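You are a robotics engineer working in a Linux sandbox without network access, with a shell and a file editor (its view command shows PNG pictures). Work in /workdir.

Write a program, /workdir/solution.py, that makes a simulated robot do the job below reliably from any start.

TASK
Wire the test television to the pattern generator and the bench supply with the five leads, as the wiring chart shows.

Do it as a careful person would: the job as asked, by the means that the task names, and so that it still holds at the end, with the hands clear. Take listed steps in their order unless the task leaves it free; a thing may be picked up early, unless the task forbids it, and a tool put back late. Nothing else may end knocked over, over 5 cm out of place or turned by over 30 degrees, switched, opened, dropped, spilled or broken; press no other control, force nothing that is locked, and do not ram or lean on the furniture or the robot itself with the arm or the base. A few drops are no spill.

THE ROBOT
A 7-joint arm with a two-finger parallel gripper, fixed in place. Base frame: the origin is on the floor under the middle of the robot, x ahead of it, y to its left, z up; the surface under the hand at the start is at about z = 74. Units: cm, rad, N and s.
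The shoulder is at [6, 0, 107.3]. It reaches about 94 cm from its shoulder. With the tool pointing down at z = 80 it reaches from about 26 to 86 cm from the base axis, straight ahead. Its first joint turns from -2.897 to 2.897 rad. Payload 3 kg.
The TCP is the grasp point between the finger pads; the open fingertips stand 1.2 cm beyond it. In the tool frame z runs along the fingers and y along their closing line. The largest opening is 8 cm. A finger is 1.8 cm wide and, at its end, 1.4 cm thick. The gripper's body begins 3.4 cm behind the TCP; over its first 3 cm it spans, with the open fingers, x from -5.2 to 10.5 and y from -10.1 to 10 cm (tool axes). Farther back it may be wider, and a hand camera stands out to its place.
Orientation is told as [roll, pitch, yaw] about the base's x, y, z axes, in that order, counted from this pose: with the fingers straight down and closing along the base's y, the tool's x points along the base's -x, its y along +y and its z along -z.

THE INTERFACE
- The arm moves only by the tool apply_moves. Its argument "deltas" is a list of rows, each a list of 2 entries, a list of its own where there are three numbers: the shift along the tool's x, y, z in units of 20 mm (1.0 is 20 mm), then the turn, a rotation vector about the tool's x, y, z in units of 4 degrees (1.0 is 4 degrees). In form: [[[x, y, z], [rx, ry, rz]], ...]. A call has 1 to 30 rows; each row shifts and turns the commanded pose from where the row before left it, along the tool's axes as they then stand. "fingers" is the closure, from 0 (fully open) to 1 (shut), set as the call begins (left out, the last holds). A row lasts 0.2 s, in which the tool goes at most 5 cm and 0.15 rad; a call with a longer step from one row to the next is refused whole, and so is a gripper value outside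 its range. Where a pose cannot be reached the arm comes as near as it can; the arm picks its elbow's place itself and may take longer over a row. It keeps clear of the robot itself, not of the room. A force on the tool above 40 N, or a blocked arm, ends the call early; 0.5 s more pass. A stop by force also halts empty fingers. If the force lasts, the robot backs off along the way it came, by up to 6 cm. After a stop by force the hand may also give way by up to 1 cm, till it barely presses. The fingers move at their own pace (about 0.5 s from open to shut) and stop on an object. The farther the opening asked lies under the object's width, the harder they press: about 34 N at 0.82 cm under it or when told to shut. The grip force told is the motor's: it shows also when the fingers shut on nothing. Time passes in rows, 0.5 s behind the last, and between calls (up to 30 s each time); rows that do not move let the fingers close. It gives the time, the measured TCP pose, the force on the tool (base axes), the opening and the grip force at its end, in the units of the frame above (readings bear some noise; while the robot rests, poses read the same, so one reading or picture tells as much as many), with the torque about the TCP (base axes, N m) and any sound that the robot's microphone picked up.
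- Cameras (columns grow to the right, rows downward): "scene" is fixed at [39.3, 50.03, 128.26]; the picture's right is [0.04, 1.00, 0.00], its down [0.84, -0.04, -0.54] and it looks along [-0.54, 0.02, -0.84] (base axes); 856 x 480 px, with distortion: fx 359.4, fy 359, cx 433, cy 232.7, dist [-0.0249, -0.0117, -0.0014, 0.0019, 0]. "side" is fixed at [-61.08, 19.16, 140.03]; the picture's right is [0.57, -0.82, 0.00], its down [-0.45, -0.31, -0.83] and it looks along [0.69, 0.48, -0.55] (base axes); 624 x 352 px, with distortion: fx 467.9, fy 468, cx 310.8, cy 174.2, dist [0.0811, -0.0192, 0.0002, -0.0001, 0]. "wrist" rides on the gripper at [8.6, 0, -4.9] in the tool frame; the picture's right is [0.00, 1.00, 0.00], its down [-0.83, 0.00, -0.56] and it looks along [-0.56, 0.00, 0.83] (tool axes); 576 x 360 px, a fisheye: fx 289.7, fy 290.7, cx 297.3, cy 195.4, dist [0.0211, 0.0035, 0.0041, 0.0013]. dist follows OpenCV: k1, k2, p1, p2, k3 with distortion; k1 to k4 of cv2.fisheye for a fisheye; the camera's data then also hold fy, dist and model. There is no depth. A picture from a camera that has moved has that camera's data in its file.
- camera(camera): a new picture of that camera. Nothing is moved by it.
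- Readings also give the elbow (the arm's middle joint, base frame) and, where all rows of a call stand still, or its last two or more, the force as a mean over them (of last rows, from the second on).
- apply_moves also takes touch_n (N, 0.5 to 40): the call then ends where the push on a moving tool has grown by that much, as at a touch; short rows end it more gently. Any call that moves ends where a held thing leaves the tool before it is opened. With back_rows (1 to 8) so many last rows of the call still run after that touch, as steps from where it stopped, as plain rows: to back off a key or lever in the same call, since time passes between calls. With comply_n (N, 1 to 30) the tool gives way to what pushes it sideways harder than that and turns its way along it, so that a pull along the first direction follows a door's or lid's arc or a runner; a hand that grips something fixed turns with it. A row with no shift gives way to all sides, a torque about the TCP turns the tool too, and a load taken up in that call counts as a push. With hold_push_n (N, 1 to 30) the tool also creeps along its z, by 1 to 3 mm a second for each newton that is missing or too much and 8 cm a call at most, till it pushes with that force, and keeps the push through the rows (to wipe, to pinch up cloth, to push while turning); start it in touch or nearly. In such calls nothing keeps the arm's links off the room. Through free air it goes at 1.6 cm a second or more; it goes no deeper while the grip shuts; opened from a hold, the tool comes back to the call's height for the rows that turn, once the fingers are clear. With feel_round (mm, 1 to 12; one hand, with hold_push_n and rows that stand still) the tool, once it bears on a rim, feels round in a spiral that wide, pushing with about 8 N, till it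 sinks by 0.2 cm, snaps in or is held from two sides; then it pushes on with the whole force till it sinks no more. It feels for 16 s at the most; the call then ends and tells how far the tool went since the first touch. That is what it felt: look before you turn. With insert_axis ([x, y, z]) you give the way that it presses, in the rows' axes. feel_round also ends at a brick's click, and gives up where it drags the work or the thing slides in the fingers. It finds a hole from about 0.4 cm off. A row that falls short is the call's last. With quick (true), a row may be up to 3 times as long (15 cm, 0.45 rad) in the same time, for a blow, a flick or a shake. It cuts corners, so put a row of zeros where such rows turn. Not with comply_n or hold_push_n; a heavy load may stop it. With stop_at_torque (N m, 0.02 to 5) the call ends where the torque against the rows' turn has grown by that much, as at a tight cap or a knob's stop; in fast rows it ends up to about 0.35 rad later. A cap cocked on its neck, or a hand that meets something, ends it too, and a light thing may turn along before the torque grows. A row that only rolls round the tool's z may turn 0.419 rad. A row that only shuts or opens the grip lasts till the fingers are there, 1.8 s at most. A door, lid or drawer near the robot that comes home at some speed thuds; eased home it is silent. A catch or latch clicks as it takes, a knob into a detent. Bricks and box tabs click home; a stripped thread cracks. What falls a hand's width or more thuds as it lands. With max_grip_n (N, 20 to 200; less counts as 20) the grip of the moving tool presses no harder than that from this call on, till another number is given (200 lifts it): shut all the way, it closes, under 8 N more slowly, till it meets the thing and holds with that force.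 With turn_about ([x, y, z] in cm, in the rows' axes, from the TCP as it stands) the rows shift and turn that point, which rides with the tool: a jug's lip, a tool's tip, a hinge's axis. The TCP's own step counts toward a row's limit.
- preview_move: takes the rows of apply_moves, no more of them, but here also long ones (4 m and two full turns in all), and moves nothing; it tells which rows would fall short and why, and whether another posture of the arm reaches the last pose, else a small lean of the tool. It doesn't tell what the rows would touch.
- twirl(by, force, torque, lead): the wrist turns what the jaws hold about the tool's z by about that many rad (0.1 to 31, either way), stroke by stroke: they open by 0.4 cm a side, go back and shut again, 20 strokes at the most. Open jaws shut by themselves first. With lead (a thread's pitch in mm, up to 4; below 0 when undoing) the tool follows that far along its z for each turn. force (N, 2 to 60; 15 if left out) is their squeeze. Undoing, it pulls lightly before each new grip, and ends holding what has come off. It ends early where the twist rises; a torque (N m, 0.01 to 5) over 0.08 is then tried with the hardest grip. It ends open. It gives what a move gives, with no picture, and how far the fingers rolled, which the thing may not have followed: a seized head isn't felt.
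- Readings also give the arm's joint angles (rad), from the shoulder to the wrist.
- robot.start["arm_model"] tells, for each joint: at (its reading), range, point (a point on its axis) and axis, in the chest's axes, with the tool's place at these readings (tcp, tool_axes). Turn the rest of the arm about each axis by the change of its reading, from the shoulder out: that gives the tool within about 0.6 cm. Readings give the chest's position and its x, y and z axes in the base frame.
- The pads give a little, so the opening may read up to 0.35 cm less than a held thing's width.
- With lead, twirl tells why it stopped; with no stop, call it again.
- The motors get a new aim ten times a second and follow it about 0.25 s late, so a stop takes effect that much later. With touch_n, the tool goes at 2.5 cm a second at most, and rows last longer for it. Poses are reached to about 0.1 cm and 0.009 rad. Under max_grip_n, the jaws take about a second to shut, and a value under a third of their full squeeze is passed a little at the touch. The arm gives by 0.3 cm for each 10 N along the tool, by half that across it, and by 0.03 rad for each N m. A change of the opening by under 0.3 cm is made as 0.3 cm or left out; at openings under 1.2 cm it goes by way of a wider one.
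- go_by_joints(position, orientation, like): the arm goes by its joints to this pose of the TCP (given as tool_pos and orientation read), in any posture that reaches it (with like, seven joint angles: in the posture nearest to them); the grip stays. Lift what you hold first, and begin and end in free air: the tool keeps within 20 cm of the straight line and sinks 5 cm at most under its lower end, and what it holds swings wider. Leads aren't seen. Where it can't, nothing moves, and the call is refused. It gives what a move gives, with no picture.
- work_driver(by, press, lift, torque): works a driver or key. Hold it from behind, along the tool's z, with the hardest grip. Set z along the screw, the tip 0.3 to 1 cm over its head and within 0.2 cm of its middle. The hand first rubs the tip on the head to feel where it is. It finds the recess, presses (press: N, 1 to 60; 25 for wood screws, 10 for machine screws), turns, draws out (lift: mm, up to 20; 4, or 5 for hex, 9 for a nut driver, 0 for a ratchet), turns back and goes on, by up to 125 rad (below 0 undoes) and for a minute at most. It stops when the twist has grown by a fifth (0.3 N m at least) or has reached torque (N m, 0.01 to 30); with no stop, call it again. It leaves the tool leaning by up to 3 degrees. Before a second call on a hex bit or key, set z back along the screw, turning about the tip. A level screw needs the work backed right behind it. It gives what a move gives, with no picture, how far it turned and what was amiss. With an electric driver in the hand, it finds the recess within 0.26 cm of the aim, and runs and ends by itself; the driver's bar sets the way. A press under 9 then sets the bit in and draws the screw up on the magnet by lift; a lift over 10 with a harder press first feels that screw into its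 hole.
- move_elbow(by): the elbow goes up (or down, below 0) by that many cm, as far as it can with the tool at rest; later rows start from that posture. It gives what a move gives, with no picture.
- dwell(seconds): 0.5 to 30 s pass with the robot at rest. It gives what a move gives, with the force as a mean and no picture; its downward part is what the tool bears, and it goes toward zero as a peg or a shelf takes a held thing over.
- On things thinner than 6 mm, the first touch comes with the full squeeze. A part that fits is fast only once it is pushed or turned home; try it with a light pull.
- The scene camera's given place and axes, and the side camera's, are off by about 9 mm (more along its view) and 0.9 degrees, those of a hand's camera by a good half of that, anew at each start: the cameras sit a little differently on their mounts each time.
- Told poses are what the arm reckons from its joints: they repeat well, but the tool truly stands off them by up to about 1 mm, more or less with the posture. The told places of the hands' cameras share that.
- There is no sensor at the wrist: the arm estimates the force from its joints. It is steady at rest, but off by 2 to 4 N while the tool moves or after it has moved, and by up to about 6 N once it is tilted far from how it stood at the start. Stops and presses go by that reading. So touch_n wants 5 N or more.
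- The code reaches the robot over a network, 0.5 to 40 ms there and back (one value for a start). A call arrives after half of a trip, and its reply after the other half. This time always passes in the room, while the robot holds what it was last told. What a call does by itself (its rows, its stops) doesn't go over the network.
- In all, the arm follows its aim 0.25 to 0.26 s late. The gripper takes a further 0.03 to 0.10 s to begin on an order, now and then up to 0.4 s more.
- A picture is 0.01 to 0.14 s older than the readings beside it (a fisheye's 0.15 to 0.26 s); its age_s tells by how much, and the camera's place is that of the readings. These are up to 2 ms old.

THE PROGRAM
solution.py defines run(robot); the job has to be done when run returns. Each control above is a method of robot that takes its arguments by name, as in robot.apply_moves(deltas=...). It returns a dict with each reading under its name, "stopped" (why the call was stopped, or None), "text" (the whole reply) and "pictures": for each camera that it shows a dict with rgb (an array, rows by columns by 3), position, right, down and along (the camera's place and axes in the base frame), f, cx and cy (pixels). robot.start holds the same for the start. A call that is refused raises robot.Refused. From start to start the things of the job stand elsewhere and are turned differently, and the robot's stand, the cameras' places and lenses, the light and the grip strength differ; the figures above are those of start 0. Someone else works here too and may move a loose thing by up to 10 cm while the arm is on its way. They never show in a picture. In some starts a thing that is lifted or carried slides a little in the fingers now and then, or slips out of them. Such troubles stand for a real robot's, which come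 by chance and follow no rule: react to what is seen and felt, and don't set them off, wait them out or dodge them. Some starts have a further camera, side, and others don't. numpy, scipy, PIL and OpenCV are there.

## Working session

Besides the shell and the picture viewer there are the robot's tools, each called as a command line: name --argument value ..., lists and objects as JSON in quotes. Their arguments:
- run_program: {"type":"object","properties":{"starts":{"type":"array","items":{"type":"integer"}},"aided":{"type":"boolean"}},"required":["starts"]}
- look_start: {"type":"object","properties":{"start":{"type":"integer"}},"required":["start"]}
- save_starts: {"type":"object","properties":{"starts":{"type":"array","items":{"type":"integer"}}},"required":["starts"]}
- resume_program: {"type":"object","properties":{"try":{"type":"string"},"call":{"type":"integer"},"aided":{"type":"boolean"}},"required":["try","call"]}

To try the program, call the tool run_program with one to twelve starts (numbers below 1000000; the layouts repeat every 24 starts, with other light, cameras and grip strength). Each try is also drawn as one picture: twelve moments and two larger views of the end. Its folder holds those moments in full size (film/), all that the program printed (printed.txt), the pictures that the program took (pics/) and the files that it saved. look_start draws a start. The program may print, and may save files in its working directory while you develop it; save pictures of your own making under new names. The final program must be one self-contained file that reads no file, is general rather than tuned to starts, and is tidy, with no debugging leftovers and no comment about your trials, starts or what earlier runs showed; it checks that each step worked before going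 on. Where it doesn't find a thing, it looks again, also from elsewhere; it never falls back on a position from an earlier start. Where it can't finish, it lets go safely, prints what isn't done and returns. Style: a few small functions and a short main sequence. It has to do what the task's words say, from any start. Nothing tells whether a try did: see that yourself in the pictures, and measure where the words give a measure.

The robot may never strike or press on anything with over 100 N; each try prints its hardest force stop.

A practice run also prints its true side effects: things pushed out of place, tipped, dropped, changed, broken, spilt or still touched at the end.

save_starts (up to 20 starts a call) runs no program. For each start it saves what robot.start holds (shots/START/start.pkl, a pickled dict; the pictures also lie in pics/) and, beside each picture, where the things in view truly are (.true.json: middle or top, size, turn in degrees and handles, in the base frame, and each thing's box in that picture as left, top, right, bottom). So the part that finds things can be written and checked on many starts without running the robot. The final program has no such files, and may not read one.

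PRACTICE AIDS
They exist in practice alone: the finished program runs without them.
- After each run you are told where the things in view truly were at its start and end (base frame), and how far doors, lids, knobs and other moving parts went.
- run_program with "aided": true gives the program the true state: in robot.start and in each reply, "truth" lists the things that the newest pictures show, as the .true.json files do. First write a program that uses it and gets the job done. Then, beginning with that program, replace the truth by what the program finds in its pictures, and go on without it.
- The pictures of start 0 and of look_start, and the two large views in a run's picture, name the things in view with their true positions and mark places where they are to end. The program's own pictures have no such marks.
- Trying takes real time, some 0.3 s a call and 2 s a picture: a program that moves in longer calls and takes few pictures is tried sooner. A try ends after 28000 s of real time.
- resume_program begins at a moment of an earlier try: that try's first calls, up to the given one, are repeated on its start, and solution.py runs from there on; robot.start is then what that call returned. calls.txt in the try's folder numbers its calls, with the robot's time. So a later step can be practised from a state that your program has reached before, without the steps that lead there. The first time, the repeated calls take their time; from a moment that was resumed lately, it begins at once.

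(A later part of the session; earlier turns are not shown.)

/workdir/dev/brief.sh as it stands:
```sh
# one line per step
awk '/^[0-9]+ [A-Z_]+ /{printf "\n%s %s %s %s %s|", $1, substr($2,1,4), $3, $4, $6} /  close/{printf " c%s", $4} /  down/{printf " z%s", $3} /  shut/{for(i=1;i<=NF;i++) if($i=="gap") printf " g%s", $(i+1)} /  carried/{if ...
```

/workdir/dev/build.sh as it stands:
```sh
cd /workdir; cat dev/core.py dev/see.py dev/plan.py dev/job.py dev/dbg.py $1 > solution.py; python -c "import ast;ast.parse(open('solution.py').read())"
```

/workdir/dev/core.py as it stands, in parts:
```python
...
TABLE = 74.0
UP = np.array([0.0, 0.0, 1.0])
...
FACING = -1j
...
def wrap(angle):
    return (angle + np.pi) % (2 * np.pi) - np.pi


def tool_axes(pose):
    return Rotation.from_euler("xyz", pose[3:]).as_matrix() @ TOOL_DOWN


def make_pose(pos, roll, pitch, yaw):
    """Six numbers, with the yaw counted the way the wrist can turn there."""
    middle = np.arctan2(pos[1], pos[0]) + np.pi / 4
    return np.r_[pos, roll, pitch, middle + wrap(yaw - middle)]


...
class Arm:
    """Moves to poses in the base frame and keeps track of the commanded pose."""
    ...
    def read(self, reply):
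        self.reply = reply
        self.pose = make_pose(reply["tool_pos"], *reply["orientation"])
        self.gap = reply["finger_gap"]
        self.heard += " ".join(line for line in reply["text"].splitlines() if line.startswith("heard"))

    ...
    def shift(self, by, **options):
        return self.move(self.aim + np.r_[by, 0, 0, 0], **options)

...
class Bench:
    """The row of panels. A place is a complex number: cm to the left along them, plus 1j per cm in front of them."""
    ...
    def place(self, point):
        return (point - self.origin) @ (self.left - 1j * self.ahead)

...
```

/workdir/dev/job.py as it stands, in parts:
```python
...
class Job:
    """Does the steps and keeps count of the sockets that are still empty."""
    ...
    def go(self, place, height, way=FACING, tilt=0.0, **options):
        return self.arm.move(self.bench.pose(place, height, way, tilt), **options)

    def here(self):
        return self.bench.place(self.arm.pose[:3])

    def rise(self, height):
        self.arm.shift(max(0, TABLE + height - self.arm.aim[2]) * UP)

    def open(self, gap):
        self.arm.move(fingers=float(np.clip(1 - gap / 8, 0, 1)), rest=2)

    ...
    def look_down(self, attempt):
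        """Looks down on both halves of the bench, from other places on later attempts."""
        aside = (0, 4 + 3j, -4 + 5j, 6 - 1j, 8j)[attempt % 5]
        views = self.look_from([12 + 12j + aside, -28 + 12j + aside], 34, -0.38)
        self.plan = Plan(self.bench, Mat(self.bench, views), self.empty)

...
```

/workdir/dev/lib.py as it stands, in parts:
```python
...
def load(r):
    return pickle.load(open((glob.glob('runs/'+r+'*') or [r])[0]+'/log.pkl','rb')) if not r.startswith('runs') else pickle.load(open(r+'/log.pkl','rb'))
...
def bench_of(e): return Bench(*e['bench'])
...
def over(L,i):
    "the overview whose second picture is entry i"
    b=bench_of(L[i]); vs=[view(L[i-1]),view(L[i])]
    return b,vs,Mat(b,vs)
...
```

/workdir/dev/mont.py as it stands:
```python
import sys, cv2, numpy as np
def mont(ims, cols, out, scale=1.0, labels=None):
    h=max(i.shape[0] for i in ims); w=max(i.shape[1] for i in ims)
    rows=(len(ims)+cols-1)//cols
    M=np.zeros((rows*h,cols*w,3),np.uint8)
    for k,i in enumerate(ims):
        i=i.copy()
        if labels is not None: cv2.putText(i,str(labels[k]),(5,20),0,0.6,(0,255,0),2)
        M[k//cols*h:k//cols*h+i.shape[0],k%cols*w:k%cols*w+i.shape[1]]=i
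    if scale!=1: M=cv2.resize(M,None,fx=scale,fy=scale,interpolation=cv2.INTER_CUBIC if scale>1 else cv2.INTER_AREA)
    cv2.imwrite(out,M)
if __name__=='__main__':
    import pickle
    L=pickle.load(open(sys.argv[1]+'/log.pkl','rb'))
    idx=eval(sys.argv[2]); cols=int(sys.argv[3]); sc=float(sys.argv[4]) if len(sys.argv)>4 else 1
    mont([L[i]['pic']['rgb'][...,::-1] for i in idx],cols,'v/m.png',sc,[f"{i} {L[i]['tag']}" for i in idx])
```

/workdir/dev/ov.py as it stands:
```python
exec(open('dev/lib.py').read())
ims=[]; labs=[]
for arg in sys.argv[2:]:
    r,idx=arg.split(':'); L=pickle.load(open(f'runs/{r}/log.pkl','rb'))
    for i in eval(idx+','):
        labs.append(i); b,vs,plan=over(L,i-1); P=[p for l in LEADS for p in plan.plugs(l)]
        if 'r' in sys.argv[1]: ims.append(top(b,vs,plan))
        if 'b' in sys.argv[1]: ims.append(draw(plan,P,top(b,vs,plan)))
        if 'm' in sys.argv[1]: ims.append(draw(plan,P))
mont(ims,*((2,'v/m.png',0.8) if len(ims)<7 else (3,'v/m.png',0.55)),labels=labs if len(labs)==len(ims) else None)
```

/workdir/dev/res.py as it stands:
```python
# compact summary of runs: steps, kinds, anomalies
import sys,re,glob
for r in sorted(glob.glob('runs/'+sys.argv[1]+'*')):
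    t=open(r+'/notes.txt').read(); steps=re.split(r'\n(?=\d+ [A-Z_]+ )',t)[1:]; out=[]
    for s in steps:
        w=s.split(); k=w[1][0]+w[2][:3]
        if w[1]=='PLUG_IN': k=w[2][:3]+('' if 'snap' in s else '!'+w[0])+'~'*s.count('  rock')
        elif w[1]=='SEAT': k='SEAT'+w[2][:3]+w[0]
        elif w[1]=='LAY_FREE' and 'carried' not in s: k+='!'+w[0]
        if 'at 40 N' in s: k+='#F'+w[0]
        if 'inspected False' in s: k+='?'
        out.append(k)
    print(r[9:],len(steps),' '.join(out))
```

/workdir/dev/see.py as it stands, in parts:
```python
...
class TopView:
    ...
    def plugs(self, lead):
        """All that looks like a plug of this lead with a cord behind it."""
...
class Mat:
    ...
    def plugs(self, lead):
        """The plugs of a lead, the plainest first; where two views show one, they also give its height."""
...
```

run_program --starts '[31,34,25,27,28,30,33,35]'

```text
start 31: the program ran to its end; ended at 614 s after 370 calls; force stops 0; side effects: none; picture: runs/012_start31/film.png
truly, at the start (base frame, cm): blue power lead middle [57.4, -7.6, 74.3]; blue power plug middle [57.1, 17.9, 74.6], turned 1.0 degrees; blue power plug middle [57.8, -33.0, 74.6], turned -179.0 degrees; black digital lead middle [68.8, -17.7, 74.3]; black digital plug middle [69.9, 7.7, 74.6], turned -3.0 degrees; black digital plug middle [67.7, -43.2, 74.6], turned 177.0 degrees; yellow video lead middle [50.0, -13.7, 74.3]; yellow video plug middle [51.8, 11.9, 74.6], turned -4.0 degrees; yellow video plug middle [48.2, -39.3, 74.6], turned 176.0 degrees; white audio lead middle [64.2, -18.2, 74.3]; white audio plug middle [64.3, 7.5, 74.6], turned 0.0 degrees; white audio plug middle [64.3, -43.9, 74.6], turned 180.0 degrees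; red audio lead middle [56.3, -19.9, 74.5]; red audio plug middle [44.1, 1.3, 74.7], turned 57.0 degrees; red audio plug middle [59.9, -44.9, 74.6], turned -176.0 degrees; white spacer middle [54.7, 23.1, 74.6], turned 90.0 degrees
truly, at the end (base frame, cm): blue power lead middle [61.0, -6.6, 75.9]; blue power plug middle [71.7, 9.3, 78.5], turned -90.0 degrees; blue power plug middle [71.7, -21.4, 78.5], turned -90.0 degrees; black digital lead middle [60.9, -14.0, 75.9]; black digital plug middle [71.6, 1.9, 78.5], turned -90.0 degrees; black digital plug middle [71.6, -28.8, 78.5], turned -91.0 degrees; yellow video lead middle [59.9, -18.9, 76.1]; yellow video plug middle [71.9, -5.5, 78.5], turned -90.0 degrees; yellow video plug middle [71.9, -32.5, 78.5], turned -90.0 degrees; white audio lead middle [63.9, -24.6, 76.3]; white audio plug middle [71.9, -9.2, 78.5], turned 90.0 degrees; white audio plug middle [71.9, -36.2, 78.5], turned 91.0 degrees; red audio lead middle [60.2, -25.6, 76.1]; red audio plug middle [71.9, -12.9, 78.5], turned -90.0 degrees; red audio plug middle [71.9, -39.9, 78.5], turned -90.0 degrees
steps 19

start 34: the program ran to its end; ended at 568 s after 336 calls; force stops 0; side effects: none; picture: runs/012_start34/film.png
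truly, at the start (base frame, cm): blue power lead middle [54.9, 40.2, 74.3]; blue power plug middle [37.3, 58.6, 74.6], turned 44.0 degrees; blue power plug middle [72.7, 22.0, 74.6], turned -136.0 degrees; black digital lead middle [60.5, 45.7, 74.3]; black digital plug middle [42.7, 63.8, 74.6], turned 45.0 degrees; black digital plug middle [78.5, 27.6, 74.6], turned -135.0 degrees; yellow video lead middle [47.5, 35.4, 74.3]; yellow video plug middle [30.1, 54.3, 74.6], turned 42.0 degrees; yellow video plug middle [65.0, 16.5, 74.6], turned -137.0 degrees; white audio lead middle [67.5, 33.0, 74.3]; white audio plug middle [48.6, 50.4, 74.6], turned 48.0 degrees; white audio plug middle [86.7, 15.9, 74.6], turned -132.0 degrees; red audio lead middle [56.1, 31.5, 74.3]; red audio plug middle [41.5, 51.9, 74.6], turned 21.0 degrees; red audio plug middle [74.8, 14.1, 74.6], turned -131.0 degrees
truly, at the end (base frame, cm): blue power lead middle [51.2, 42.3, 76.3]; blue power plug middle [47.6, 60.8, 78.5], turned -45.0 degrees; blue power plug middle [69.4, 39.1, 78.5], turned -45.0 degrees; black digital lead middle [55.7, 37.5, 76.1]; black digital plug middle [52.9, 55.5, 78.6], turned -45.0 degrees; black digital plug middle [74.5, 33.8, 78.6], turned -46.0 degrees; yellow video lead middle [59.1, 32.7, 76.1]; yellow video plug middle [58.3, 50.5, 78.5], turned -45.0 degrees; yellow video plug middle [77.4, 31.4, 78.5], turned -45.0 degrees; white audio lead middle [62.0, 29.8, 76.1]; white audio plug middle [60.9, 47.9, 78.5], turned 135.0 degrees; white audio plug middle [80.0, 28.8, 78.5], turned 135.0 degrees; red audio lead middle [64.0, 28.3, 76.1]; red audio plug middle [63.5, 45.3, 78.5], turned -45.0 degrees; red audio plug middle [82.6, 26.2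, 78.5], turned -45.0 degrees
steps 18

start 25: the program ran to its end; ended at 585 s after 333 calls; force stops 0; side effects: none; picture: runs/012_start25/film.png
truly, at the start (base frame, cm): blue power lead middle [51.6, 37.3, 74.3]; blue power plug middle [32.6, 54.2, 74.6], turned 48.0 degrees; blue power plug middle [70.7, 20.5, 74.6], turned -132.0 degrees; black digital lead middle [66.6, 37.2, 74.3]; black digital plug middle [50.1, 56.3, 74.6], turned 41.0 degrees; black digital plug middle [82.7, 17.7, 74.6], turned -140.0 degrees; yellow video lead middle [44.4, 25.7, 74.3]; yellow video plug middle [31.9, 46.4, 74.6], turned 38.0 degrees; yellow video plug middle [62.3, 8.7, 74.6], turned -135.0 degrees; white audio lead middle [69.9, 34.4, 74.3]; white audio plug middle [49.9, 50.1, 74.6], turned 46.0 degrees; white audio plug middle [89.6, 18.3, 74.6], turned -128.0 degrees; red audio lead middle [47.5, 30.5, 74.4]; red audio plug middle [26.6, 45.0, 74.6], turned 49.0 degrees; red audio plug middle [68.1, 15.7, 74.6], turned -125.0 degrees
truly, at the end (base frame, cm): blue power lead middle [51.0, 42.2, 76.0]; blue power plug middle [47.6, 60.8, 78.5], turned -45.0 degrees; blue power plug middle [69.4, 39.1, 78.5], turned -45.0 degrees; black digital lead middle [58.3, 36.3, 75.9]; black digital plug middle [52.9, 55.5, 78.5], turned -45.0 degrees; black digital plug middle [74.6, 33.8, 78.5], turned -45.0 degrees; yellow video lead middle [59.1, 32.8, 76.1]; yellow video plug middle [58.2, 50.5, 78.5], turned -45.0 degrees; yellow video plug middle [77.3, 31.4, 78.5], turned -45.0 degrees; white audio lead middle [62.0, 31.4, 75.9]; white audio plug middle [60.9, 47.9, 78.5], turned -45.0 degrees; white audio plug middle [80.0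, 28.8, 78.5], turned -45.0 degrees; red audio lead middle [64.1, 28.2, 76.0]; red audio plug middle [63.5, 45.2, 78.5], turned -45.0 degrees; red audio plug middle [82.6, 26.1, 78.5], turned -44.0 degrees
steps 17

start 27: the program ran to its end; ended at 540 s after 320 calls; force stops 0; side effects: none; picture: runs/012_start27/film.png
truly, at the start (base frame, cm): blue power lead middle [52.2, 38.7, 74.3]; blue power plug middle [33.1, 55.0, 74.6], turned 43.0 degrees; blue power plug middle [71.2, 22.1, 74.6], turned -137.0 degrees; black digital lead middle [65.2, 39.8, 74.3]; black digital plug middle [47.1, 57.6, 74.6], turned 45.0 degrees; black digital plug middle [83.3, 21.9, 74.6], turned -135.0 degrees; yellow video lead middle [40.0, 34.5, 74.3]; yellow video plug middle [22.8, 53.6, 74.6], turned 42.0 degrees; yellow video plug middle [57.1, 15.3, 74.6], turned -138.0 degrees; white audio lead middle [62.8, 34.4, 74.3]; white audio plug middle [44.7, 52.6, 74.6], turned 45.0 degrees; white audio plug middle [81.1, 16.3, 74.6], turned -135.0 degrees; red audio lead middle [51.8, 39.8, 74.4]; red audio plug middle [36.0, 60.0, 74.6], turned 45.0 degrees; red audio plug middle [66.4, 18.8, 74.6], turned -140.0 degrees
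truly, at the end (base frame, cm): blue power lead middle [51.3, 42.2, 76.0]; blue power plug middle [47.6, 60.8, 78.5], turned -45.0 degrees; blue power plug middle [69.3, 39.1, 78.5], turned -45.0 degrees; black digital lead middle [56.8, 36.7, 75.8]; black digital plug middle [52.8, 55.5, 78.5], turned -45.0 degrees; black digital plug middle [74.5, 33.8, 78.5], turned -45.0 degrees; yellow video lead middle [59.9, 31.9, 76.2]; yellow video plug middle [58.3, 50.5, 78.5], turned -45.0 degrees; yellow video plug middle [77.4, 31.4, 78.5], turned -44.0 degrees; white audio lead middle [61.9, 30.6, 75.8]; white audio plug middle [60.9, 47.9, 78.5], turned -45.0 degrees; white audio plug middle [80.0, 28.8, 78.5], turned -45.0 degrees; red audio lead middle [63.2, 31.6, 76.8]; red audio plug middle [63.5, 45.3, 78.5], turned -45.0 degrees; red audio plug middle [82.6, 26.2, 78.5], turned -45.0 degrees
steps 16

start 28: the program ran to its end; ended at 695 s after 437 calls; force stops 0; side effects: none; picture: runs/012_start28/film.png
truly, at the start (base frame, cm): blue power lead middle [11.2, 60.4, 74.3]; blue power plug middle [-14.3, 60.4, 74.7], turned 90.0 degrees; blue power plug middle [36.7, 60.8, 74.7], turned -90.0 degrees; black digital lead middle [6.7, 65.5, 74.3]; black digital plug middle [-18.1, 66.6, 74.6], turned 98.0 degrees; black digital plug middle [30.3, 69.2, 74.6], turned -61.0 degrees; yellow video lead middle [4.0, 51.0, 74.3]; yellow video plug middle [-20.9, 55.7, 74.6], turned 88.0 degrees; yellow video plug middle [29.3, 46.6, 74.6], turned -101.0 degrees; white audio lead middle [18.7, 60.2, 74.6]; white audio plug middle [-5.0, 63.9, 74.7], turned -126.0 degrees; white audio plug middle [43.3, 64.8, 74.6], turned 97.0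 degrees; red audio lead middle [5.9, 54.4, 74.4]; red audio plug middle [-19.4, 51.1, 74.6], turned 94.0 degrees; red audio plug middle [31.2, 56.7, 74.6], turned -84.0 degrees
truly, at the end (base frame, cm): blue power lead middle [2.3, 61.4, 76.0]; blue power plug middle [-14.3, 71.7, 78.5], turned 0.0 degrees; blue power plug middle [16.4, 71.7, 78.5], turned 0.0 degrees; black digital lead middle [9.0, 61.2, 75.9]; black digital plug middle [-6.9, 71.6, 78.6], turned 0.0 degrees; black digital plug middle [23.8, 71.6, 78.5], turned 0.0 degrees; yellow video lead middle [13.7, 60.0, 76.0]; yellow video plug middle [0.5, 71.9, 78.5], turned 0.0 degrees; yellow video plug middle [27.5, 71.9, 78.5], turned 0.0 degrees; white audio lead middle [17.4, 64.4, 76.7]; white audio plug middle [4.2, 71.9, 78.5], turned 180.0 degrees; white audio plug middle [37.0, 70.6, 74.8], turned 83.0 degrees; red audio lead middle [20.2, 60.4, 76.0]; red audio plug middle [7.9, 71.9, 78.5], turned 0.0 degrees; red audio plug middle [34.9, 71.9, 78.5], turned 0.0 degrees
Not done: the white lead is not plugged into the television.
steps 21

start 30: the program ran to its end; ended at 542 s after 308 calls; force stops 0; side effects: none; picture: runs/012_start30/film.png
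truly, at the start (base frame, cm): blue power lead middle [52.3, 36.5, 74.3]; blue power plug middle [34.7, 54.9, 74.6], turned 44.0 degrees; blue power plug middle [70.1, 18.3, 74.6], turned -136.0 degrees; black digital lead middle [60.3, 40.7, 74.3]; black digital plug middle [41.1, 57.2, 74.6], turned 46.0 degrees; black digital plug middle [79.0, 23.5, 74.6], turned -137.0 degrees; yellow video lead middle [41.4, 32.3, 74.3]; yellow video plug middle [23.0, 50.2, 74.6], turned 46.0 degrees; yellow video plug middle [59.9, 14.4, 74.6], turned -134.0 degrees; white audio lead middle [64.5, 34.0, 74.3]; white audio plug middle [49.3, 53.6, 74.7], turned 19.0 degrees; white audio plug middle [82.4, 15.8, 74.6], turned -140.0 degrees; red audio lead middle [53.0, 26.8, 74.3]; red audio plug middle [32.6, 42.4, 74.6], turned 53.0 degrees; red audio plug middle [73.6, 11.4, 74.6], turned -127.0 degrees
truly, at the end (base frame, cm): blue power lead middle [51.3, 42.2, 76.1]; blue power plug middle [47.6, 60.8, 78.5], turned -45.0 degrees; blue power plug middle [69.4, 39.1, 78.5], turned -45.0 degrees; black digital lead middle [56.4, 37.2, 76.0]; black digital plug middle [52.9, 55.5, 78.5], turned -45.0 degrees; black digital plug middle [74.5, 33.8, 78.6], turned -45.0 degrees; yellow video lead middle [58.7, 33.9, 76.1]; yellow video plug middle [58.3, 50.5, 78.5], turned -45.0 degrees; yellow video plug middle [77.4, 31.4, 78.5], turned -45.0 degrees; white audio lead middle [63.2, 29.3, 76.1]; white audio plug middle [60.9, 47.9, 78.5], turned -45.0 degrees; white audio plug middle [80.0, 28.7, 78.5], turned -44.0 degrees; red audio lead middle [64.1, 28.1, 76.1]; red audio plug middle [63.5, 45.2, 78.5], turned -45.0 degrees; red audio plug middle [82.6, 26.2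, 78.5], turned -45.0 degrees
steps 16

start 33: the program ran to its end; ended at 482 s after 302 calls; force stops 0; side effects: none; picture: runs/012_start33/film.png
truly, at the start (base frame, cm): blue power lead middle [59.9, -17.9, 74.3]; blue power plug middle [60.5, 7.5, 74.6], turned -1.0 degrees; blue power plug middle [59.6, -43.4, 74.6], turned 179.0 degrees; black digital lead middle [67.0, -15.3, 74.3]; black digital plug middle [64.9, 10.1, 74.6], turned 4.0 degrees; black digital plug middle [68.8, -40.7, 74.6], turned -176.0 degrees; yellow video lead middle [49.1, -7.7, 74.3]; yellow video plug middle [51.8, 17.9, 74.6], turned -6.0 degrees; yellow video plug middle [46.4, -33.2, 74.6], turned 174.0 degrees; white audio lead middle [65.6, -25.7, 74.3]; white audio plug middle [63.9, -0.1, 74.6], turned 5.0 degrees; white audio plug middle [67.9, -51.3, 74.6], turned -176.0 degrees; red audio lead middle [53.6, -15.6, 74.3]; red audio plug middle [53.8, 10.1, 74.6], turned 0.0 degrees; red audio plug middle [53.7, -41.3, 74.6], turned 180.0 degrees
truly, at the end (base frame, cm): blue power lead middle [61.0, -6.8, 76.4]; blue power plug middle [71.7, 9.3, 78.6], turned -89.0 degrees; blue power plug middle [71.7, -21.4, 78.5], turned -90.0 degrees; black digital lead middle [61.2, -14.9, 76.1]; black digital plug middle [71.6, 1.9, 78.6], turned -90.0 degrees; black digital plug middle [71.6, -28.8, 78.5], turned -90.0 degrees; yellow video lead middle [60.0, -18.3, 76.1]; yellow video plug middle [71.9, -5.5, 78.5], turned -90.0 degrees; yellow video plug middle [71.9, -32.5, 78.5], turned -90.0 degrees; white audio lead middle [60.6, -20.7, 76.1]; white audio plug middle [71.9, -9.2, 78.5], turned 90.0 degrees; white audio plug middle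 [71.9, -36.2, 78.5], turned 90.0 degrees; red audio lead middle [60.4, -25.3, 76.2]; red audio plug middle [71.9, -12.9, 78.5], turned -90.0 degrees; red audio plug middle [71.9, -39.9, 78.5], turned -90.0 degrees
steps 15

start 35: the program ran to its end; ended at 1150 s after 657 calls; force stops 0; side effects: none; picture: runs/012_start35/film.png
truly, at the start (base frame, cm): blue power lead middle [44.7, 45.0, 74.3]; blue power plug middle [27.0, 63.4, 74.6], turned 44.0 degrees; blue power plug middle [62.5, 26.9, 74.6], turned -136.0 degrees; black digital lead middle [52.2, 52.0, 74.3]; black digital plug middle [34.3, 70.1, 74.6], turned 45.0 degrees; black digital plug middle [70.1, 34.0, 74.6], turned -135.0 degrees; yellow video lead middle [35.5, 40.2, 74.3]; yellow video plug middle [19.7, 59.2, 74.6], turned 27.0 degrees; yellow video plug middle [54.0, 23.3, 74.6], turned -144.0 degrees; white audio lead middle [64.1, 44.0, 74.3]; white audio plug middle [45.1, 61.3, 74.6], turned 48.0 degrees; white audio plug middle [82.8, 26.4, 74.6], turned -135.0 degrees; red audio lead middle [40.7, 33.2, 74.4]; red audio plug middle [28.1, 55.4, 74.6], turned 27.0 degrees; red audio plug middle [57.1, 13.7, 74.6], turned -144.0 degrees; white spacer middle [18.8, 65.6, 74.6], turned 135.0 degrees
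truly, at the end (base frame, cm): blue power lead middle [44.5, 49.0, 76.1]; blue power plug middle [40.5, 67.9, 78.5], turned -44.0 degrees; blue power plug middle [62.3, 46.1, 78.5], turned -45.0 degrees; black digital lead middle [49.4, 43.5, 76.2]; black digital plug middle [45.8, 62.6, 78.5], turned -45.0 degrees; black digital plug middle [67.4, 40.9, 78.4], turned -45.0 degrees; yellow video lead middle [53.1, 39.9, 75.6]; yellow video plug middle [51.2, 57.6, 78.5], turned -45.0 degrees; yellow video plug middle [70.3, 38.5, 78.5], turned -45.0 degrees; white audio lead middle [64.1, 44.0, 74.3]; white audio plug middle [45.1, 61.3, 74.6], turned 48.0 degrees; white audio plug middle [82.8, 26.4, 74.6], turned -135.0 degrees; red audio lead middle [57.1, 35.8, 76.0]; red audio plug middle [56.4, 52.3, 78.5], turned -45.0 degrees; red audio plug middle [75.5, 33.2, 78.5], turned -45.0 degrees
Not done: the black lead is not plugged into the generator.
Not done: the black lead is not plugged into the television.
Not done: the white lead is not plugged into the generator.
Not done: the white lead is not plugged into the television.
steps 29
```

```bash
cd /workdir; python dev/res.py 012
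```

```text
start25 17 Rbla Rwhi Lwhi Lbla Rbla Rwhi whi bla Lbla red yel blu whi yel red blu bla
start27 16 Lwhi Rbla Lwhi Rbla whi blu bla yel red Rbla bla blu Lred whi red yel
start28 21 Rbla Rbla red whi blu yel bla Rbla Lbla!38 Rbla Lyel Lblu Lbla Lbla blu bla Lred Lred Lyel yel red
start30 16 Rwhi Rbla blu yel!19 whi Rbla red yel bla!35 Lblu yel bla blu bla~ red whi
start31 19 Lred Rwhi Lwhi Lwhi Rbla Rbla Rbla blu bla whi Lyel Lwhi yel whi red red yel bla blu
start33 15 Rwhi Rwhi Rbla blu whi whi yel red bla yel red Lblu Rbla bla blu
start34 18 Rwhi Lblu Rwhi Rbla Lblu Rbla Rbla Rbla blu whi red bla yel whi red yel blu bla
start35 29 Rbla Rbla Rbla Lblu blu bla yel Lblu Lred Lyel Lbla Lbla Lbla Lbla Lred Lbla? Lblu Lyel Lyel SEATbla78? Lblu SEATbla91? Lred Lred red red blu? yel bla?
```

```bash
cd /workdir && python dev/ov.py b 012_start28:11,15 012_start35:11,17; grep "^t \|options" runs/012_start28/notes.txt | sed -n '1,2p;5,6p' | cut -c1-200;  grep "^t \|options" runs/012_start35/notes.txt | sed -n '1,2p;7,8p' | cut -c1-200; grep "likeness black" runs/012_start35/notes.txt | tr '\n' ' ' | sed 's/ *likeness black//g'; echo; grep -h likeness runs/01[12]*/notes.txt | awk '$3>0.5 && $3<0.88' | tr '\n' ';' | sed 's/ *likeness//g' | cut -c1-600
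```

```text
t 33.9 blu(-32,13)0.99 blu(19,13)0.99 bla(23,7)0.98 bla(-26,4)0.96 yel(-25,27)0.99 yel(25,18)0.99 whi(9,9)0.99 whi(-39,9)0.99 red(-27,17)0.99 red(24,22)0.99 
  options rake-bla-26:2.2 rake-bla23:2.5 lay_-blu19:6.0 lay_-red-27:6.6 lay_-bla-26:10.7 plug-whi9:25.5 plug-red24:25.7 lay_-yel25:45.0
t 70.3 blu(-33,13)0.99 blu(19,13)0.99 bla(-27,10)0.97 bla(23,9)0.99 yel(-25,27)0.99 yel(25,18)0.99 whi(9,10)0.98 whi(-40,9)0.99 red(-27,17)0.99 red(23,22)0.99 
  options plug-red23:0.6 plug-whi9:0.7 plug-blu-33:1.5 plug-blu19:2.4 rake-bla23:3.5 lay_-yel25:5.4 lay_-blu19:5.6 lay_-bla23:6.7
t 31.4 blu(-26,15)0.99 blu(25,14)0.99 bla(-26,5)0.97 bla(25,4)0.98 yel(-22,24)0.99 yel(27,23)0.99 whi(11,3)0.99 whi(-40,1)0.94 red(18,19)0.99 red(-31,28)0.99 
  options rake-bla-26:2.2 rake-bla25:3.5 lay_-blu25:4.0 lay_-red18:45.0 lay_-yel27:45.0 lay_-blu-26:45.2 lay_-yel-22:45.2 lay_-red-31:45.3
t 88.1 blu(-26,15)0.99 blu(25,14)0.98 bla(-27,9)0.98 bla(24,10)0.98 yel(-22,24)0.99 yel(27,23)0.99 whi(10,3)0.99 whi(-40,1)0.89 red(18,19)0.99 red(-31,28)0.99 
  options lay_-blu-26:4.0 lay_-blu25:4.0 lay_-red18:4.1 rake-bla-27:5.1 lay_-bla24:17.2 plug-blu-26:25.1 lay_-bla-27:31.1 lay_-yel27:45.0
 0.15 1.1 0.69 -0.1 0.14 1.1 0.66 -0.0 0.17 1.1 0.66 -0.0 0.12 1.2 0.67 -0.1 0.13 1.1 0.72 -0.0 0.13 1.1 0.68 -0.0 0.12 1.1 0.69 0.1 0.15 1.0 0.71 -0.0 0.12 1.2 0.67 0.1 0.13 1.1 0.66 -0.0 0.13 1.2 0.64 -0.0 0.69 1.0 0.66 -0.1 0.66 1.0 0.65 0.1 
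 red 0.86 -0.0; black 0.84 -0.0; black 0.82 -0.0; black 0.8 -0.0; black 0.83 -0.0; red 0.87 -0.0; black 0.78 -0.0; blue 0.85 0.2; white 0.83 0.2; white 0.84 0.2; red 0.85 0.2; blue 0.82 0.1; black 0.69 -0.1; black 0.66 -0.0; black 0.66 -0.0; black 0.67 -0.1; black 0.72 -0.0; black 0.68 -0.0; black 0.69 0.1; black 0.71 -0.0; black 0.67 0.1; black 0.66 -0.0; black 0.64 -0.0; black 0.69 1.0; black 0.66 -0.1; yellow 0.85 -0.0; red 0.87 -0.0; black 0.66 1.0; black 0.65 0.1; yellow 0.85 -0.0;
```

View /workdir/v/m.png

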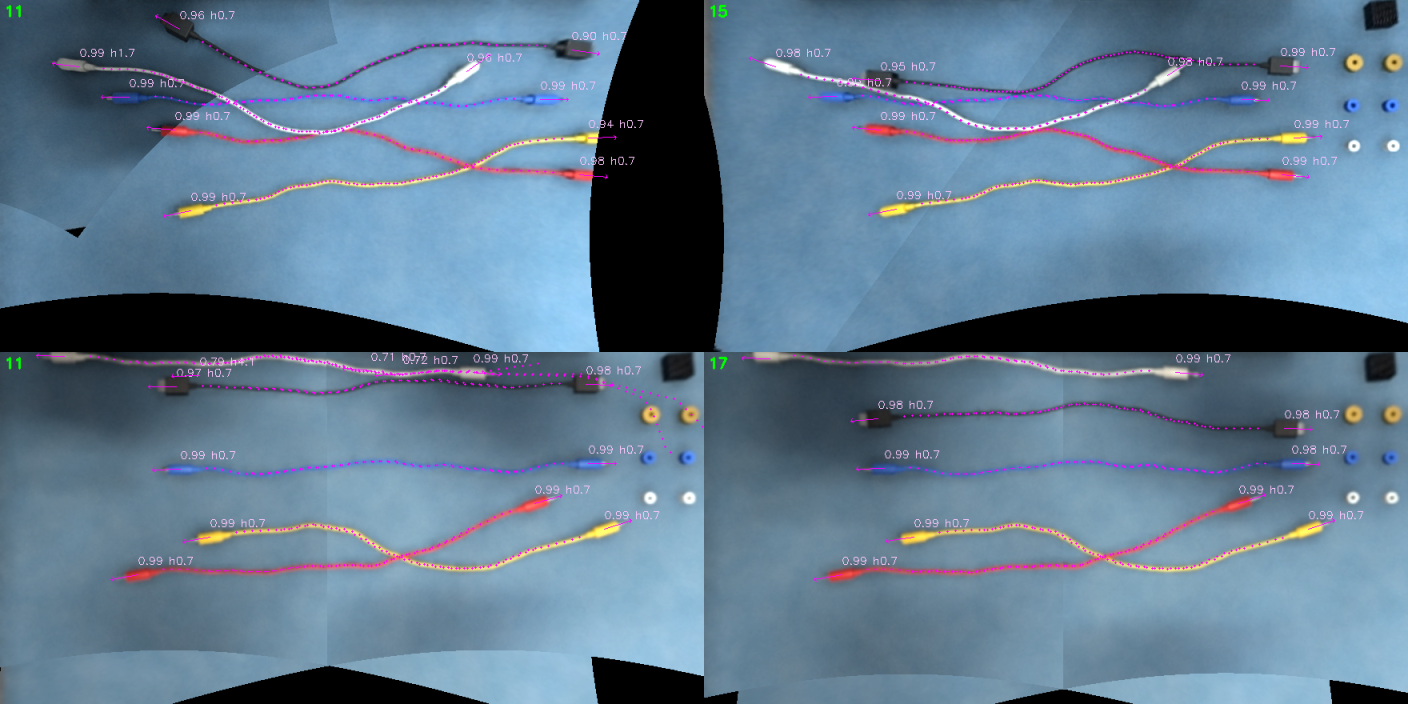

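```bash
cd /workdir && python - <<'E'
exec(open('dev/lib.py').read())
import glob
for r in sorted(glob.glob('runs/01[012]*')):
    L=pickle.load(open(r+'/log.pkl','rb')); out=[]
    for i,e in enumerate(L):
        if e['tag']=='look_down':
            b=bench_of(e); p=e['pose']
            if abs(p[4]+-0.38)>0.05 or abs(wrap(p[5]-b.yaw))>0.05 or abs(p[2]-TABLE-34)>0.5: out.append((i,np.round(b.place(p[:3])),round(p[2]-TABLE),np.round([p[3],p[4],wrap(p[5]-b.yaw)],2)))
    if out: print(r,len(out),out[:4])
E
sed -n '20,28p' runs/012_start28/calls.txt | cut -c1-260; python dev/res.py 012_start28; sh dev/brief.sh runs/012_start28 | head -9; grep "^t " runs/012_start28/notes.txt | grep -o "whi(-[^ ]*" | tr '\n' ' '; ls runs/012_start28/film
```

```text
runs/010_start2 8 [(9, np.complex128(-28+12j), 33, array([ 0.  ,  0.35, -0.03])), (20, np.complex128(-28+12j), 33, array([ 0.  ,  0.36, -0.05])), (22, np.complex128(-28+12j), 33, array([-0.  ,  0.36, -0.01])), (26, np.complex128(-27+12j), 33, array([-0.  ,  0.36, -0.  ]))]
runs/011_start31 1 [(91, np.complex128(-31+19j), 32, array([0.  , 0.34, 0.1 ]))]
runs/011_start34 6 [(11, np.complex128(-28+12j), 33, array([-0.  ,  0.35, -0.  ])), (17, np.complex128(-28+12j), 33, array([ 0.  ,  0.37, -0.05])), (32, np.complex128(-28+12j), 33, array([ 0.  ,  0.36, -0.08])), (35, np.complex128(-28+12j), 33, array([ 0.  ,  0.37, -0.04]))]
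runs/012_start25 8 [(9, np.complex128(-28+12j), 33, array([ 0.  ,  0.36, -0.02])), (19, np.complex128(-29+12j), 33, array([ 0.01,  0.35, -0.09])), (23, np.complex128(-28+12j), 33, array([-0.  ,  0.36,  0.01])), (31, np.complex128(-28+12j), 33, array([0.  , 0.35, 0.  ]))]
runs/012_start27 5 [(14, np.complex128(-28+12j), 33, array([ 0.  ,  0.36, -0.  ])), (27, np.complex128(-27+12j), 33, array([0.  , 0.36, 0.  ])), (31, np.complex128(-28+12j), 33, array([0.  , 0.36, 0.01])), (56, np.complex128(-28+12j), 33, array([0.  , 0.36, 0.01]))]
runs/012_start30 3 [(17, np.complex128(-28+12j), 33, array([ 0.  ,  0.36, -0.  ])), (33, np.complex128(-28+12j), 33, array([-0.  ,  0.36, -0.  ])), (59, np.complex128(-28+12j), 33, array([-0.  ,  0.35, -0.  ]))]
runs/012_start34 7 [(14, np.complex128(-28+12j), 33, array([ 0.  ,  0.37, -0.05])), (16, np.complex128(-28+12j), 33, array([-0.  ,  0.35,  0.01])), (31, np.complex128(-27+12j), 33, array([ 0.  ,  0.36, -0.  ])), (43, np.complex128(-28+12j), 33, array([ 0.  ,  0.36, -0.  ]))]
20 24.9 s apply_moves
21 24.9 s camera
22 26.2 s apply_moves
23 28.0 s apply_moves
24 30.3 s apply_moves
25 30.3 s camera
26 33.9 s apply_moves
27 33.9 s camera
28 38.6 s apply_moves
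start28 21 Rbla Rbla red whi blu yel bla Rbla Lbla!38 Rbla Lyel Lblu Lbla Lbla blu bla Lred Lred Lyel yel red

12 RAKE black (-26.1+4.1j) (-3.7+1.2j)| z1.84
14 RAKE black (23.5+6.6j) (-4.5-1.2j)| z1.51
16 PLUG red (23.5+22.2j) (-0.3+0j)| c0.99 z1.62 g1.14 SNAP (0.13+0.06j)
20 PLUG white (9.8+9.9j) (-0.3+0.6j)| c0.94 z1.75 g1.14 SNAP (0.13-0.17j)
24 PLUG blue (-33.1+12.6j) (-0.3-0j)| c0.96 z1.79 g1.14 SNAP (0.18-0.32j)
28 PLUG yellow (25.3+17.6j) (-0.3-0j)| c0.99 z1.58 g1.17 SNAP (0.13-0.24j)
32 PLUG black (-26.8+10.5j) (-0.3-0j)| c0.88 z1.8 g1.98 SNAP (0.18+0.06j)
36 RAKE black (23.1+8.4j) (-4.4-1.3j)| z1.54
whi(-39,9)0.99 whi(-39,9)0.98 whi(-40,9)0.99 whi(-39,9)0.98 whi(-40,9)0.98 whi(-39,9)0.98 whi(-39,9)0.99 whi(-32,3)0.85 whi(-32,3)0.78 whi(-32,3)0.80 whi(-32,3)0.78 whi(-32,3)0.77 whi(-32,3)0.77 whi(-32,3)0.98 whi(-32,3)0.98 whi(-32,3)0.98 whi(-32,3)0.98 whi(-32,3)0.98 whi(-32,3)0.98 whi(-32,3)0.98 whi(-33,3)0.98 whi(-33,3)0.94 whi(-33,3)0.92 whi(-33,3)0.95 whi(-33,3)0.90 whi(-33,3)0.89 00_0s.png
01_26s.png
02_63s.png
03_88s.png
04_129s.png
05_163s.png
06_233s.png
07_289s.png
08_399s.png
09_495s.png
10_646s.png
11_695s.png
```

```bash
cd /workdir && python - <<'E'
import cv2,glob
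fs=sorted(glob.glob('runs/012_start33/film/*.png'))
ims=[cv2.imread(f) for f in fs]; print(ims[0].shape)
import numpy as np
s=cv2.imread('shots/5/pics/000_scene.png') if glob.glob('shots/5/pics/000_scene.png') else None
print(glob.glob('shots/5/*'),glob.glob('shots/5/pics/*')[:8])
cv2.imwrite('v/m.png',cv2.resize(np.vstack([np.hstack(ims[2:5]),np.hstack(ims[5:8])]),None,fx=0.6,fy=0.6,interpolation=cv2.INTER_AREA))
E
```

```text
(400, 640, 3)
['shots/5/start.pkl', 'shots/5/pics'] ['shots/5/pics/000_wrist.true.json', 'shots/5/pics/000_scene.png', 'shots/5/pics/000_side.true.json', 'shots/5/pics/000_wrist.json', 'shots/5/pics/000_scene.json', 'shots/5/pics/000_scene.true.json', 'shots/5/pics/000_wrist.png', 'shots/5/pics/000_side.json']
```

View /workdir/v/m.png

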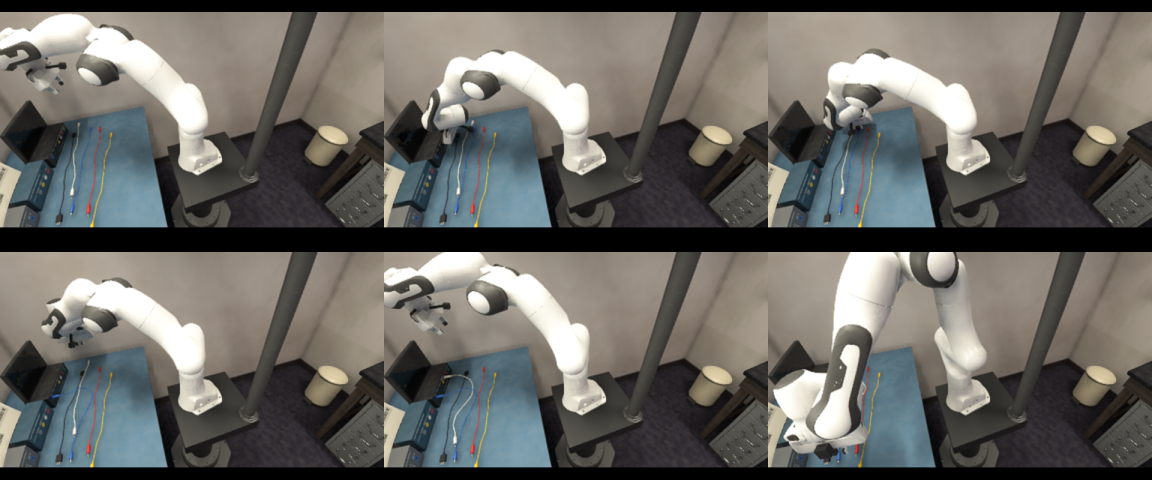

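```bash
cd /workdir && python - <<'E'
import cv2,glob,json,pickle,numpy as np
exec(open('dev/lib.py').read())
ims=[]
for k in (5,0,1):
    st=pickle.load(open(f'shots/{k}/start.pkl','rb')); p=st['pictures']['scene']
    pose=make_pose(st['tool_pos'],*st['orientation']); R=tool_axes(pose)
    ax=np.array([p[k] for k in ('right','down','along')]); K=np.array([[p['f'],0,p['cx']],[0,p['fy'],p['cy']],[0,0,1]])
    def pr(P): return cv2.projectPoints(((np.array(P,float).reshape(-1,3)@R.T+pose[:3])-p['position'])@ax.T,np.zeros(3),np.zeros(3),K,np.array(p['dist']))[0].reshape(-1,2)
    print(k,np.round((p['position']-pose[:3])@R))
    # view of the tool's y=0 plane
    x,z=np.meshgrid(np.arange(-8,14,0.05),np.arange(-14,3,0.05)); uv=pr(np.stack([x,0*x,z],-1)).reshape(*x.shape,2).astype(np.float32)
    im=cv2.remap(p['rgb'][...,::-1],uv,None,cv2.INTER_CUBIC)
    for a,b in ((0,0),(8.6,-4.9),(10.5,-3.4),(-5.2,-4.4)): cv2.circle(im,(int((a+8)/.05),int((b+14)/.05)),3,(0,0,255),-1)
    ims.append(im)
cv2.imwrite('v/m.png',np.hstack(ims))
E
```

```text
5 [  4.  52. -16.]
0 [-23.  16. -20.]
1 [ 32.  38. -27.]
```

View /workdir/v/m.png

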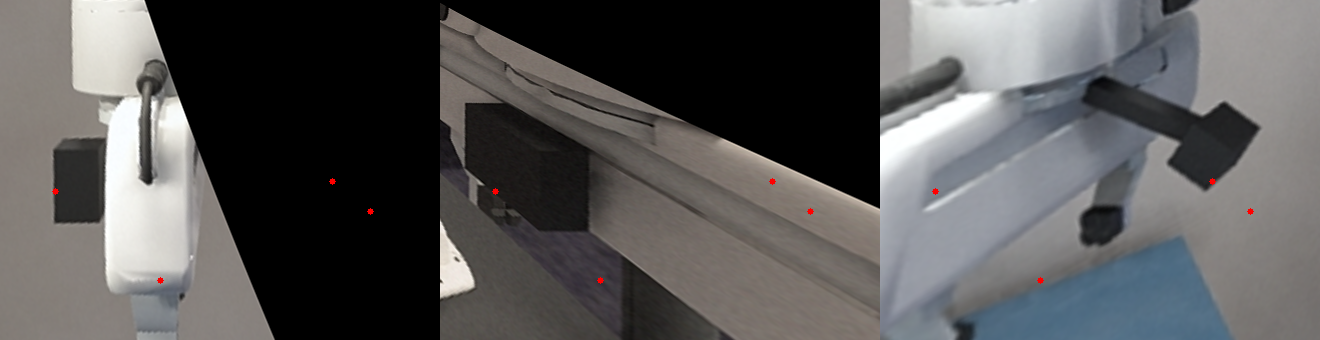

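```bash
cd /workdir && python - <<'E'
exec(open('dev/lib.py').read())
L=pickle.load(open('runs/012_start35/log.pkl','rb')); b,vs,mat=over(L,16)
for p in mat.plugs('white')[:2]: print(np.round(p.place,1),' '.join('%.0f,%.1f'%(c.real,c.imag) for c in p.cord[:30:2]))
st=pickle.load(open('shots/5/start.pkl','rb')); print([np.round(j['range'],2) for j in st['arm_model']['joints']] if 'joints' in st['arm_model'] else st['arm_model'].keys())
E
grep -n camera runs/012_start35/calls.txt | sed -n 10,18p | tr '\n' ';'
cat > dev/e6.py <<'E'

def main(robot):
    L=pickle.load(open('/workdir/runs/012_start35/log.pkl','rb')); e=L[16]
    arm=Arm(robot); arm.mount=e['mount']; arm.balance=e['balance']; bench=Bench(*e['bench']); job=Job(arm,bench); TRACK.append(job)
    J=lambda:np.round(arm.reply['joint angles'] if 'joint angles' in arm.reply else arm.reply['joint_angles'],2)
    def pr(tag,ok): print(tag,ok,np.round(job.here(),2),round(arm.pose[2]-TABLE,2),np.round(arm.pose[3:],2),np.round(arm.reply['force']),(arm.reply['stopped'] or '')[:40],J())
    for t in (0.45,0.5,0.56):
        job.go(-5+30j,10,tilt=t,fingers=1.0); job.go(-5+30j,2.6,tilt=t,step=1); pr('tilt %.2f'%t,job.go(-5+30j,1.2,tilt=t,step=0.08,touch_n=5)); job.rise(6)
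    job.rise(14)
    for s in (-20,-30,5,20):
        pr('rev high %d'%s,job.go(s+6j,14,-FACING,-0.7,rest=1))
    pr('rev',job.go(5+6j,14,-FACING,-0.7,rest=1))
    pr('rev',job.go(5+5.3j,6.5,-FACING,-0.7,step=2,touch_n=8))
    pr('rev',job.go(5+2.3j,2.6,-FACING,-0.7,step=0.3,touch_n=6))
    pr('rev',job.go(5+2.3j,1.55,-FACING,-0.7,step=0.08,touch_n=6))
    pr('raked',arm.shift(-5*bench.ahead,step=1,rest=1)); arm.shift(1.5*UP+0.7*bench.ahead)
    job.look_down(0); pr('back',1)
E
sh dev/build.sh dev/e6.py; python - <<'E'
import pickle; print([k for k in pickle.load(open('/workdir/shots/5/start.pkl','rb'))])
E
```

```text
(10.4+3j) 7,2.7 5,2.9 3,3.1 1,3.2 -1,2.9 -3,2.8 -5,2.5 -7,1.9 -9,1.6 -11,1.3 -13,1.0 -15,0.9 -17,1.1 -19,1.5 -21,1.8
(-40.2+1.3j) -37,0.9 -35,1.1 -33,1.5 -31,1.7 -29,1.7 -27,1.6 -25,1.6 -23,1.9 -21,1.8 -19,1.6 -17,1.2 -15,0.9 -13,1.0 -11,1.2 -9,1.6
dict_keys(['at', 'range', 'point', 'axis', 'slides', 'tcp', 'tool_axes'])
23:23 27.9 s camera;25:25 31.4 s camera;34:34 47.2 s camera;36:36 50.8 s camera;45:45 65.0 s camera;47:47 68.7 s camera;56:56 84.6 s camera;58:58 88.2 s camera;61:61 94.7 s camera;['stopped', 'text', 'clock', 'tool_pos', 'orientation', 'force', 'wrist_torque', 'finger_gap', 'finger_force', 'joint angles', 'elbow', 'chest position', 'chest axes', 'pictures', 'arm_model']
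```

resume_program --try "012_start35" --call 58

```text
start 35: the program ran to its end; ended at 180 s after 33 calls; force stops 0; side effects: none; picture: runs/013_start35/film.png
truly, at the start (base frame, cm): blue power lead middle [44.7, 45.0, 74.3]; blue power plug middle [27.0, 63.4, 74.6], turned 44.0 degrees; blue power plug middle [62.5, 26.9, 74.6], turned -136.0 degrees; black digital lead middle [52.2, 52.0, 74.3]; black digital plug middle [34.3, 70.1, 74.6], turned 45.0 degrees; black digital plug middle [70.1, 34.0, 74.6], turned -135.0 degrees; yellow video lead middle [35.5, 40.2, 74.3]; yellow video plug middle [19.7, 59.2, 74.6], turned 27.0 degrees; yellow video plug middle [54.0, 23.3, 74.6], turned -144.0 degrees; white audio lead middle [64.1, 44.0, 74.3]; white audio plug middle [45.1, 61.3, 74.6], turned 48.0 degrees; white audio plug middle [82.8, 26.4, 74.6], turned -135.0 degrees; red audio lead middle [40.7, 33.2, 74.4]; red audio plug middle [28.1, 55.4, 74.6], turned 27.0 degrees; red audio plug middle [57.1, 13.7, 74.6], turned -144.0 degrees; white spacer middle [18.8, 65.6, 74.6], turned 135.0 degrees
truly, at the end (base frame, cm): blue power lead middle [44.7, 45.0, 74.3]; blue power plug middle [27.0, 63.4, 74.6], turned 44.0 degrees; blue power plug middle [62.5, 26.9, 74.6], turned -136.0 degrees; black digital lead middle [49.7, 49.0, 74.3]; black digital plug middle [30.7, 65.9, 74.6], turned 46.0 degrees; black digital plug middle [67.5, 30.8, 74.6], turned -140.0 degrees; yellow video lead middle [35.5, 40.2, 74.3]; yellow video plug middle [19.7, 59.2, 74.6], turned 27.0 degrees; yellow video plug middle [54.0, 23.3, 74.6], turned -144.0 degrees; white audio lead middle [62.7, 43.2, 74.3]; white audio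 plug middle [41.6, 57.8, 74.7], turned 52.0 degrees; white audio plug middle [82.4, 26.8, 74.7], turned -136.0 degrees; red audio lead middle [40.7, 33.2, 74.4]; red audio plug middle [28.1, 55.4, 74.6], turned 27.0 degrees; red audio plug middle [57.1, 13.7, 74.6], turned -144.0 degrees
tilt 0.45 False (-5.01+30j) 1.53 [-0.   -0.45  0.79] [1. 1. 2.] stopped in row 17: the force on the tool [ 0.79  0.57 -0.    2.7   0.01 -0.58 -0.  ]
tilt 0.50 False (-5.07+29.54j) 2.19 [ 0.   -0.46  0.78] [1. 2. 1.]  [ 0.79  0.55 -0.01  2.7  -0.02 -0.58  0.02]
tilt 0.56 False (-4.93+29.18j) 3.24 [ 0.   -0.48  0.77] [1. 3. 2.]  [ 0.83  0.52 -0.04  2.71 -0.03 -0.57  0.05]
rev high -20 True (-20.07+6.1j) 14.0 [0.   0.71 3.93] [1. 3. 1.]  [-0.38  0.96  0.92  1.85 -1.75  0.25 -2.21]
rev high -30 True (-30.06+6.08j) 14.0 [0.   0.71 3.93] [1. 2. 1.]  [-0.49  1.05  0.93  1.77 -1.47  0.24 -2.64]
rev high 5 True (5.01+6.06j) 13.97 [0.   0.71 3.93] [2. 3. 2.]  [-0.04  0.95  1.03  1.92 -1.97  0.58 -1.69]
rev high 20 True (20.04+6.09j) 13.99 [0.   0.7  3.93] [2. 2. 2.]  [ 0.26  1.02  1.05  1.79 -1.92  0.78 -1.6 ]
rev True (4.96+6.07j) 14.01 [0.   0.7  3.93] [1. 2. 1.]  [-0.04  0.94  1.03  1.92 -1.96  0.58 -1.7 ]
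rev True (5.01+5.35j) 6.53 [0.   0.71 3.93] [1. 2. 2.]  [ 0.04  1.09  0.94  1.82 -2.14  0.58 -1.61]
rev True (5.02+2.23j) 2.57 [0.   0.7  3.93] [1. 2. 2.]  [ 0.12  1.23  0.89  1.65 -2.15  0.56 -1.66]
rev True (5.02+2.22j) 1.63 [0.   0.71 3.93] [1. 3. 4.]  [ 0.13  1.24  0.88  1.63 -2.17  0.56 -1.65]
raked True (4.97+7.18j) 1.61 [0.   0.71 3.93] [4. 6. 6.]  [ 0.04  1.18  0.9   1.83 -2.29  0.6  -1.5 ]
back 1 (-28+12.01j) 33.96 [0.   0.38 0.79] [ 0. -1. -1.]  [-0.03  0.86  0.96  1.   -0.69  1.94 -0.06]
```

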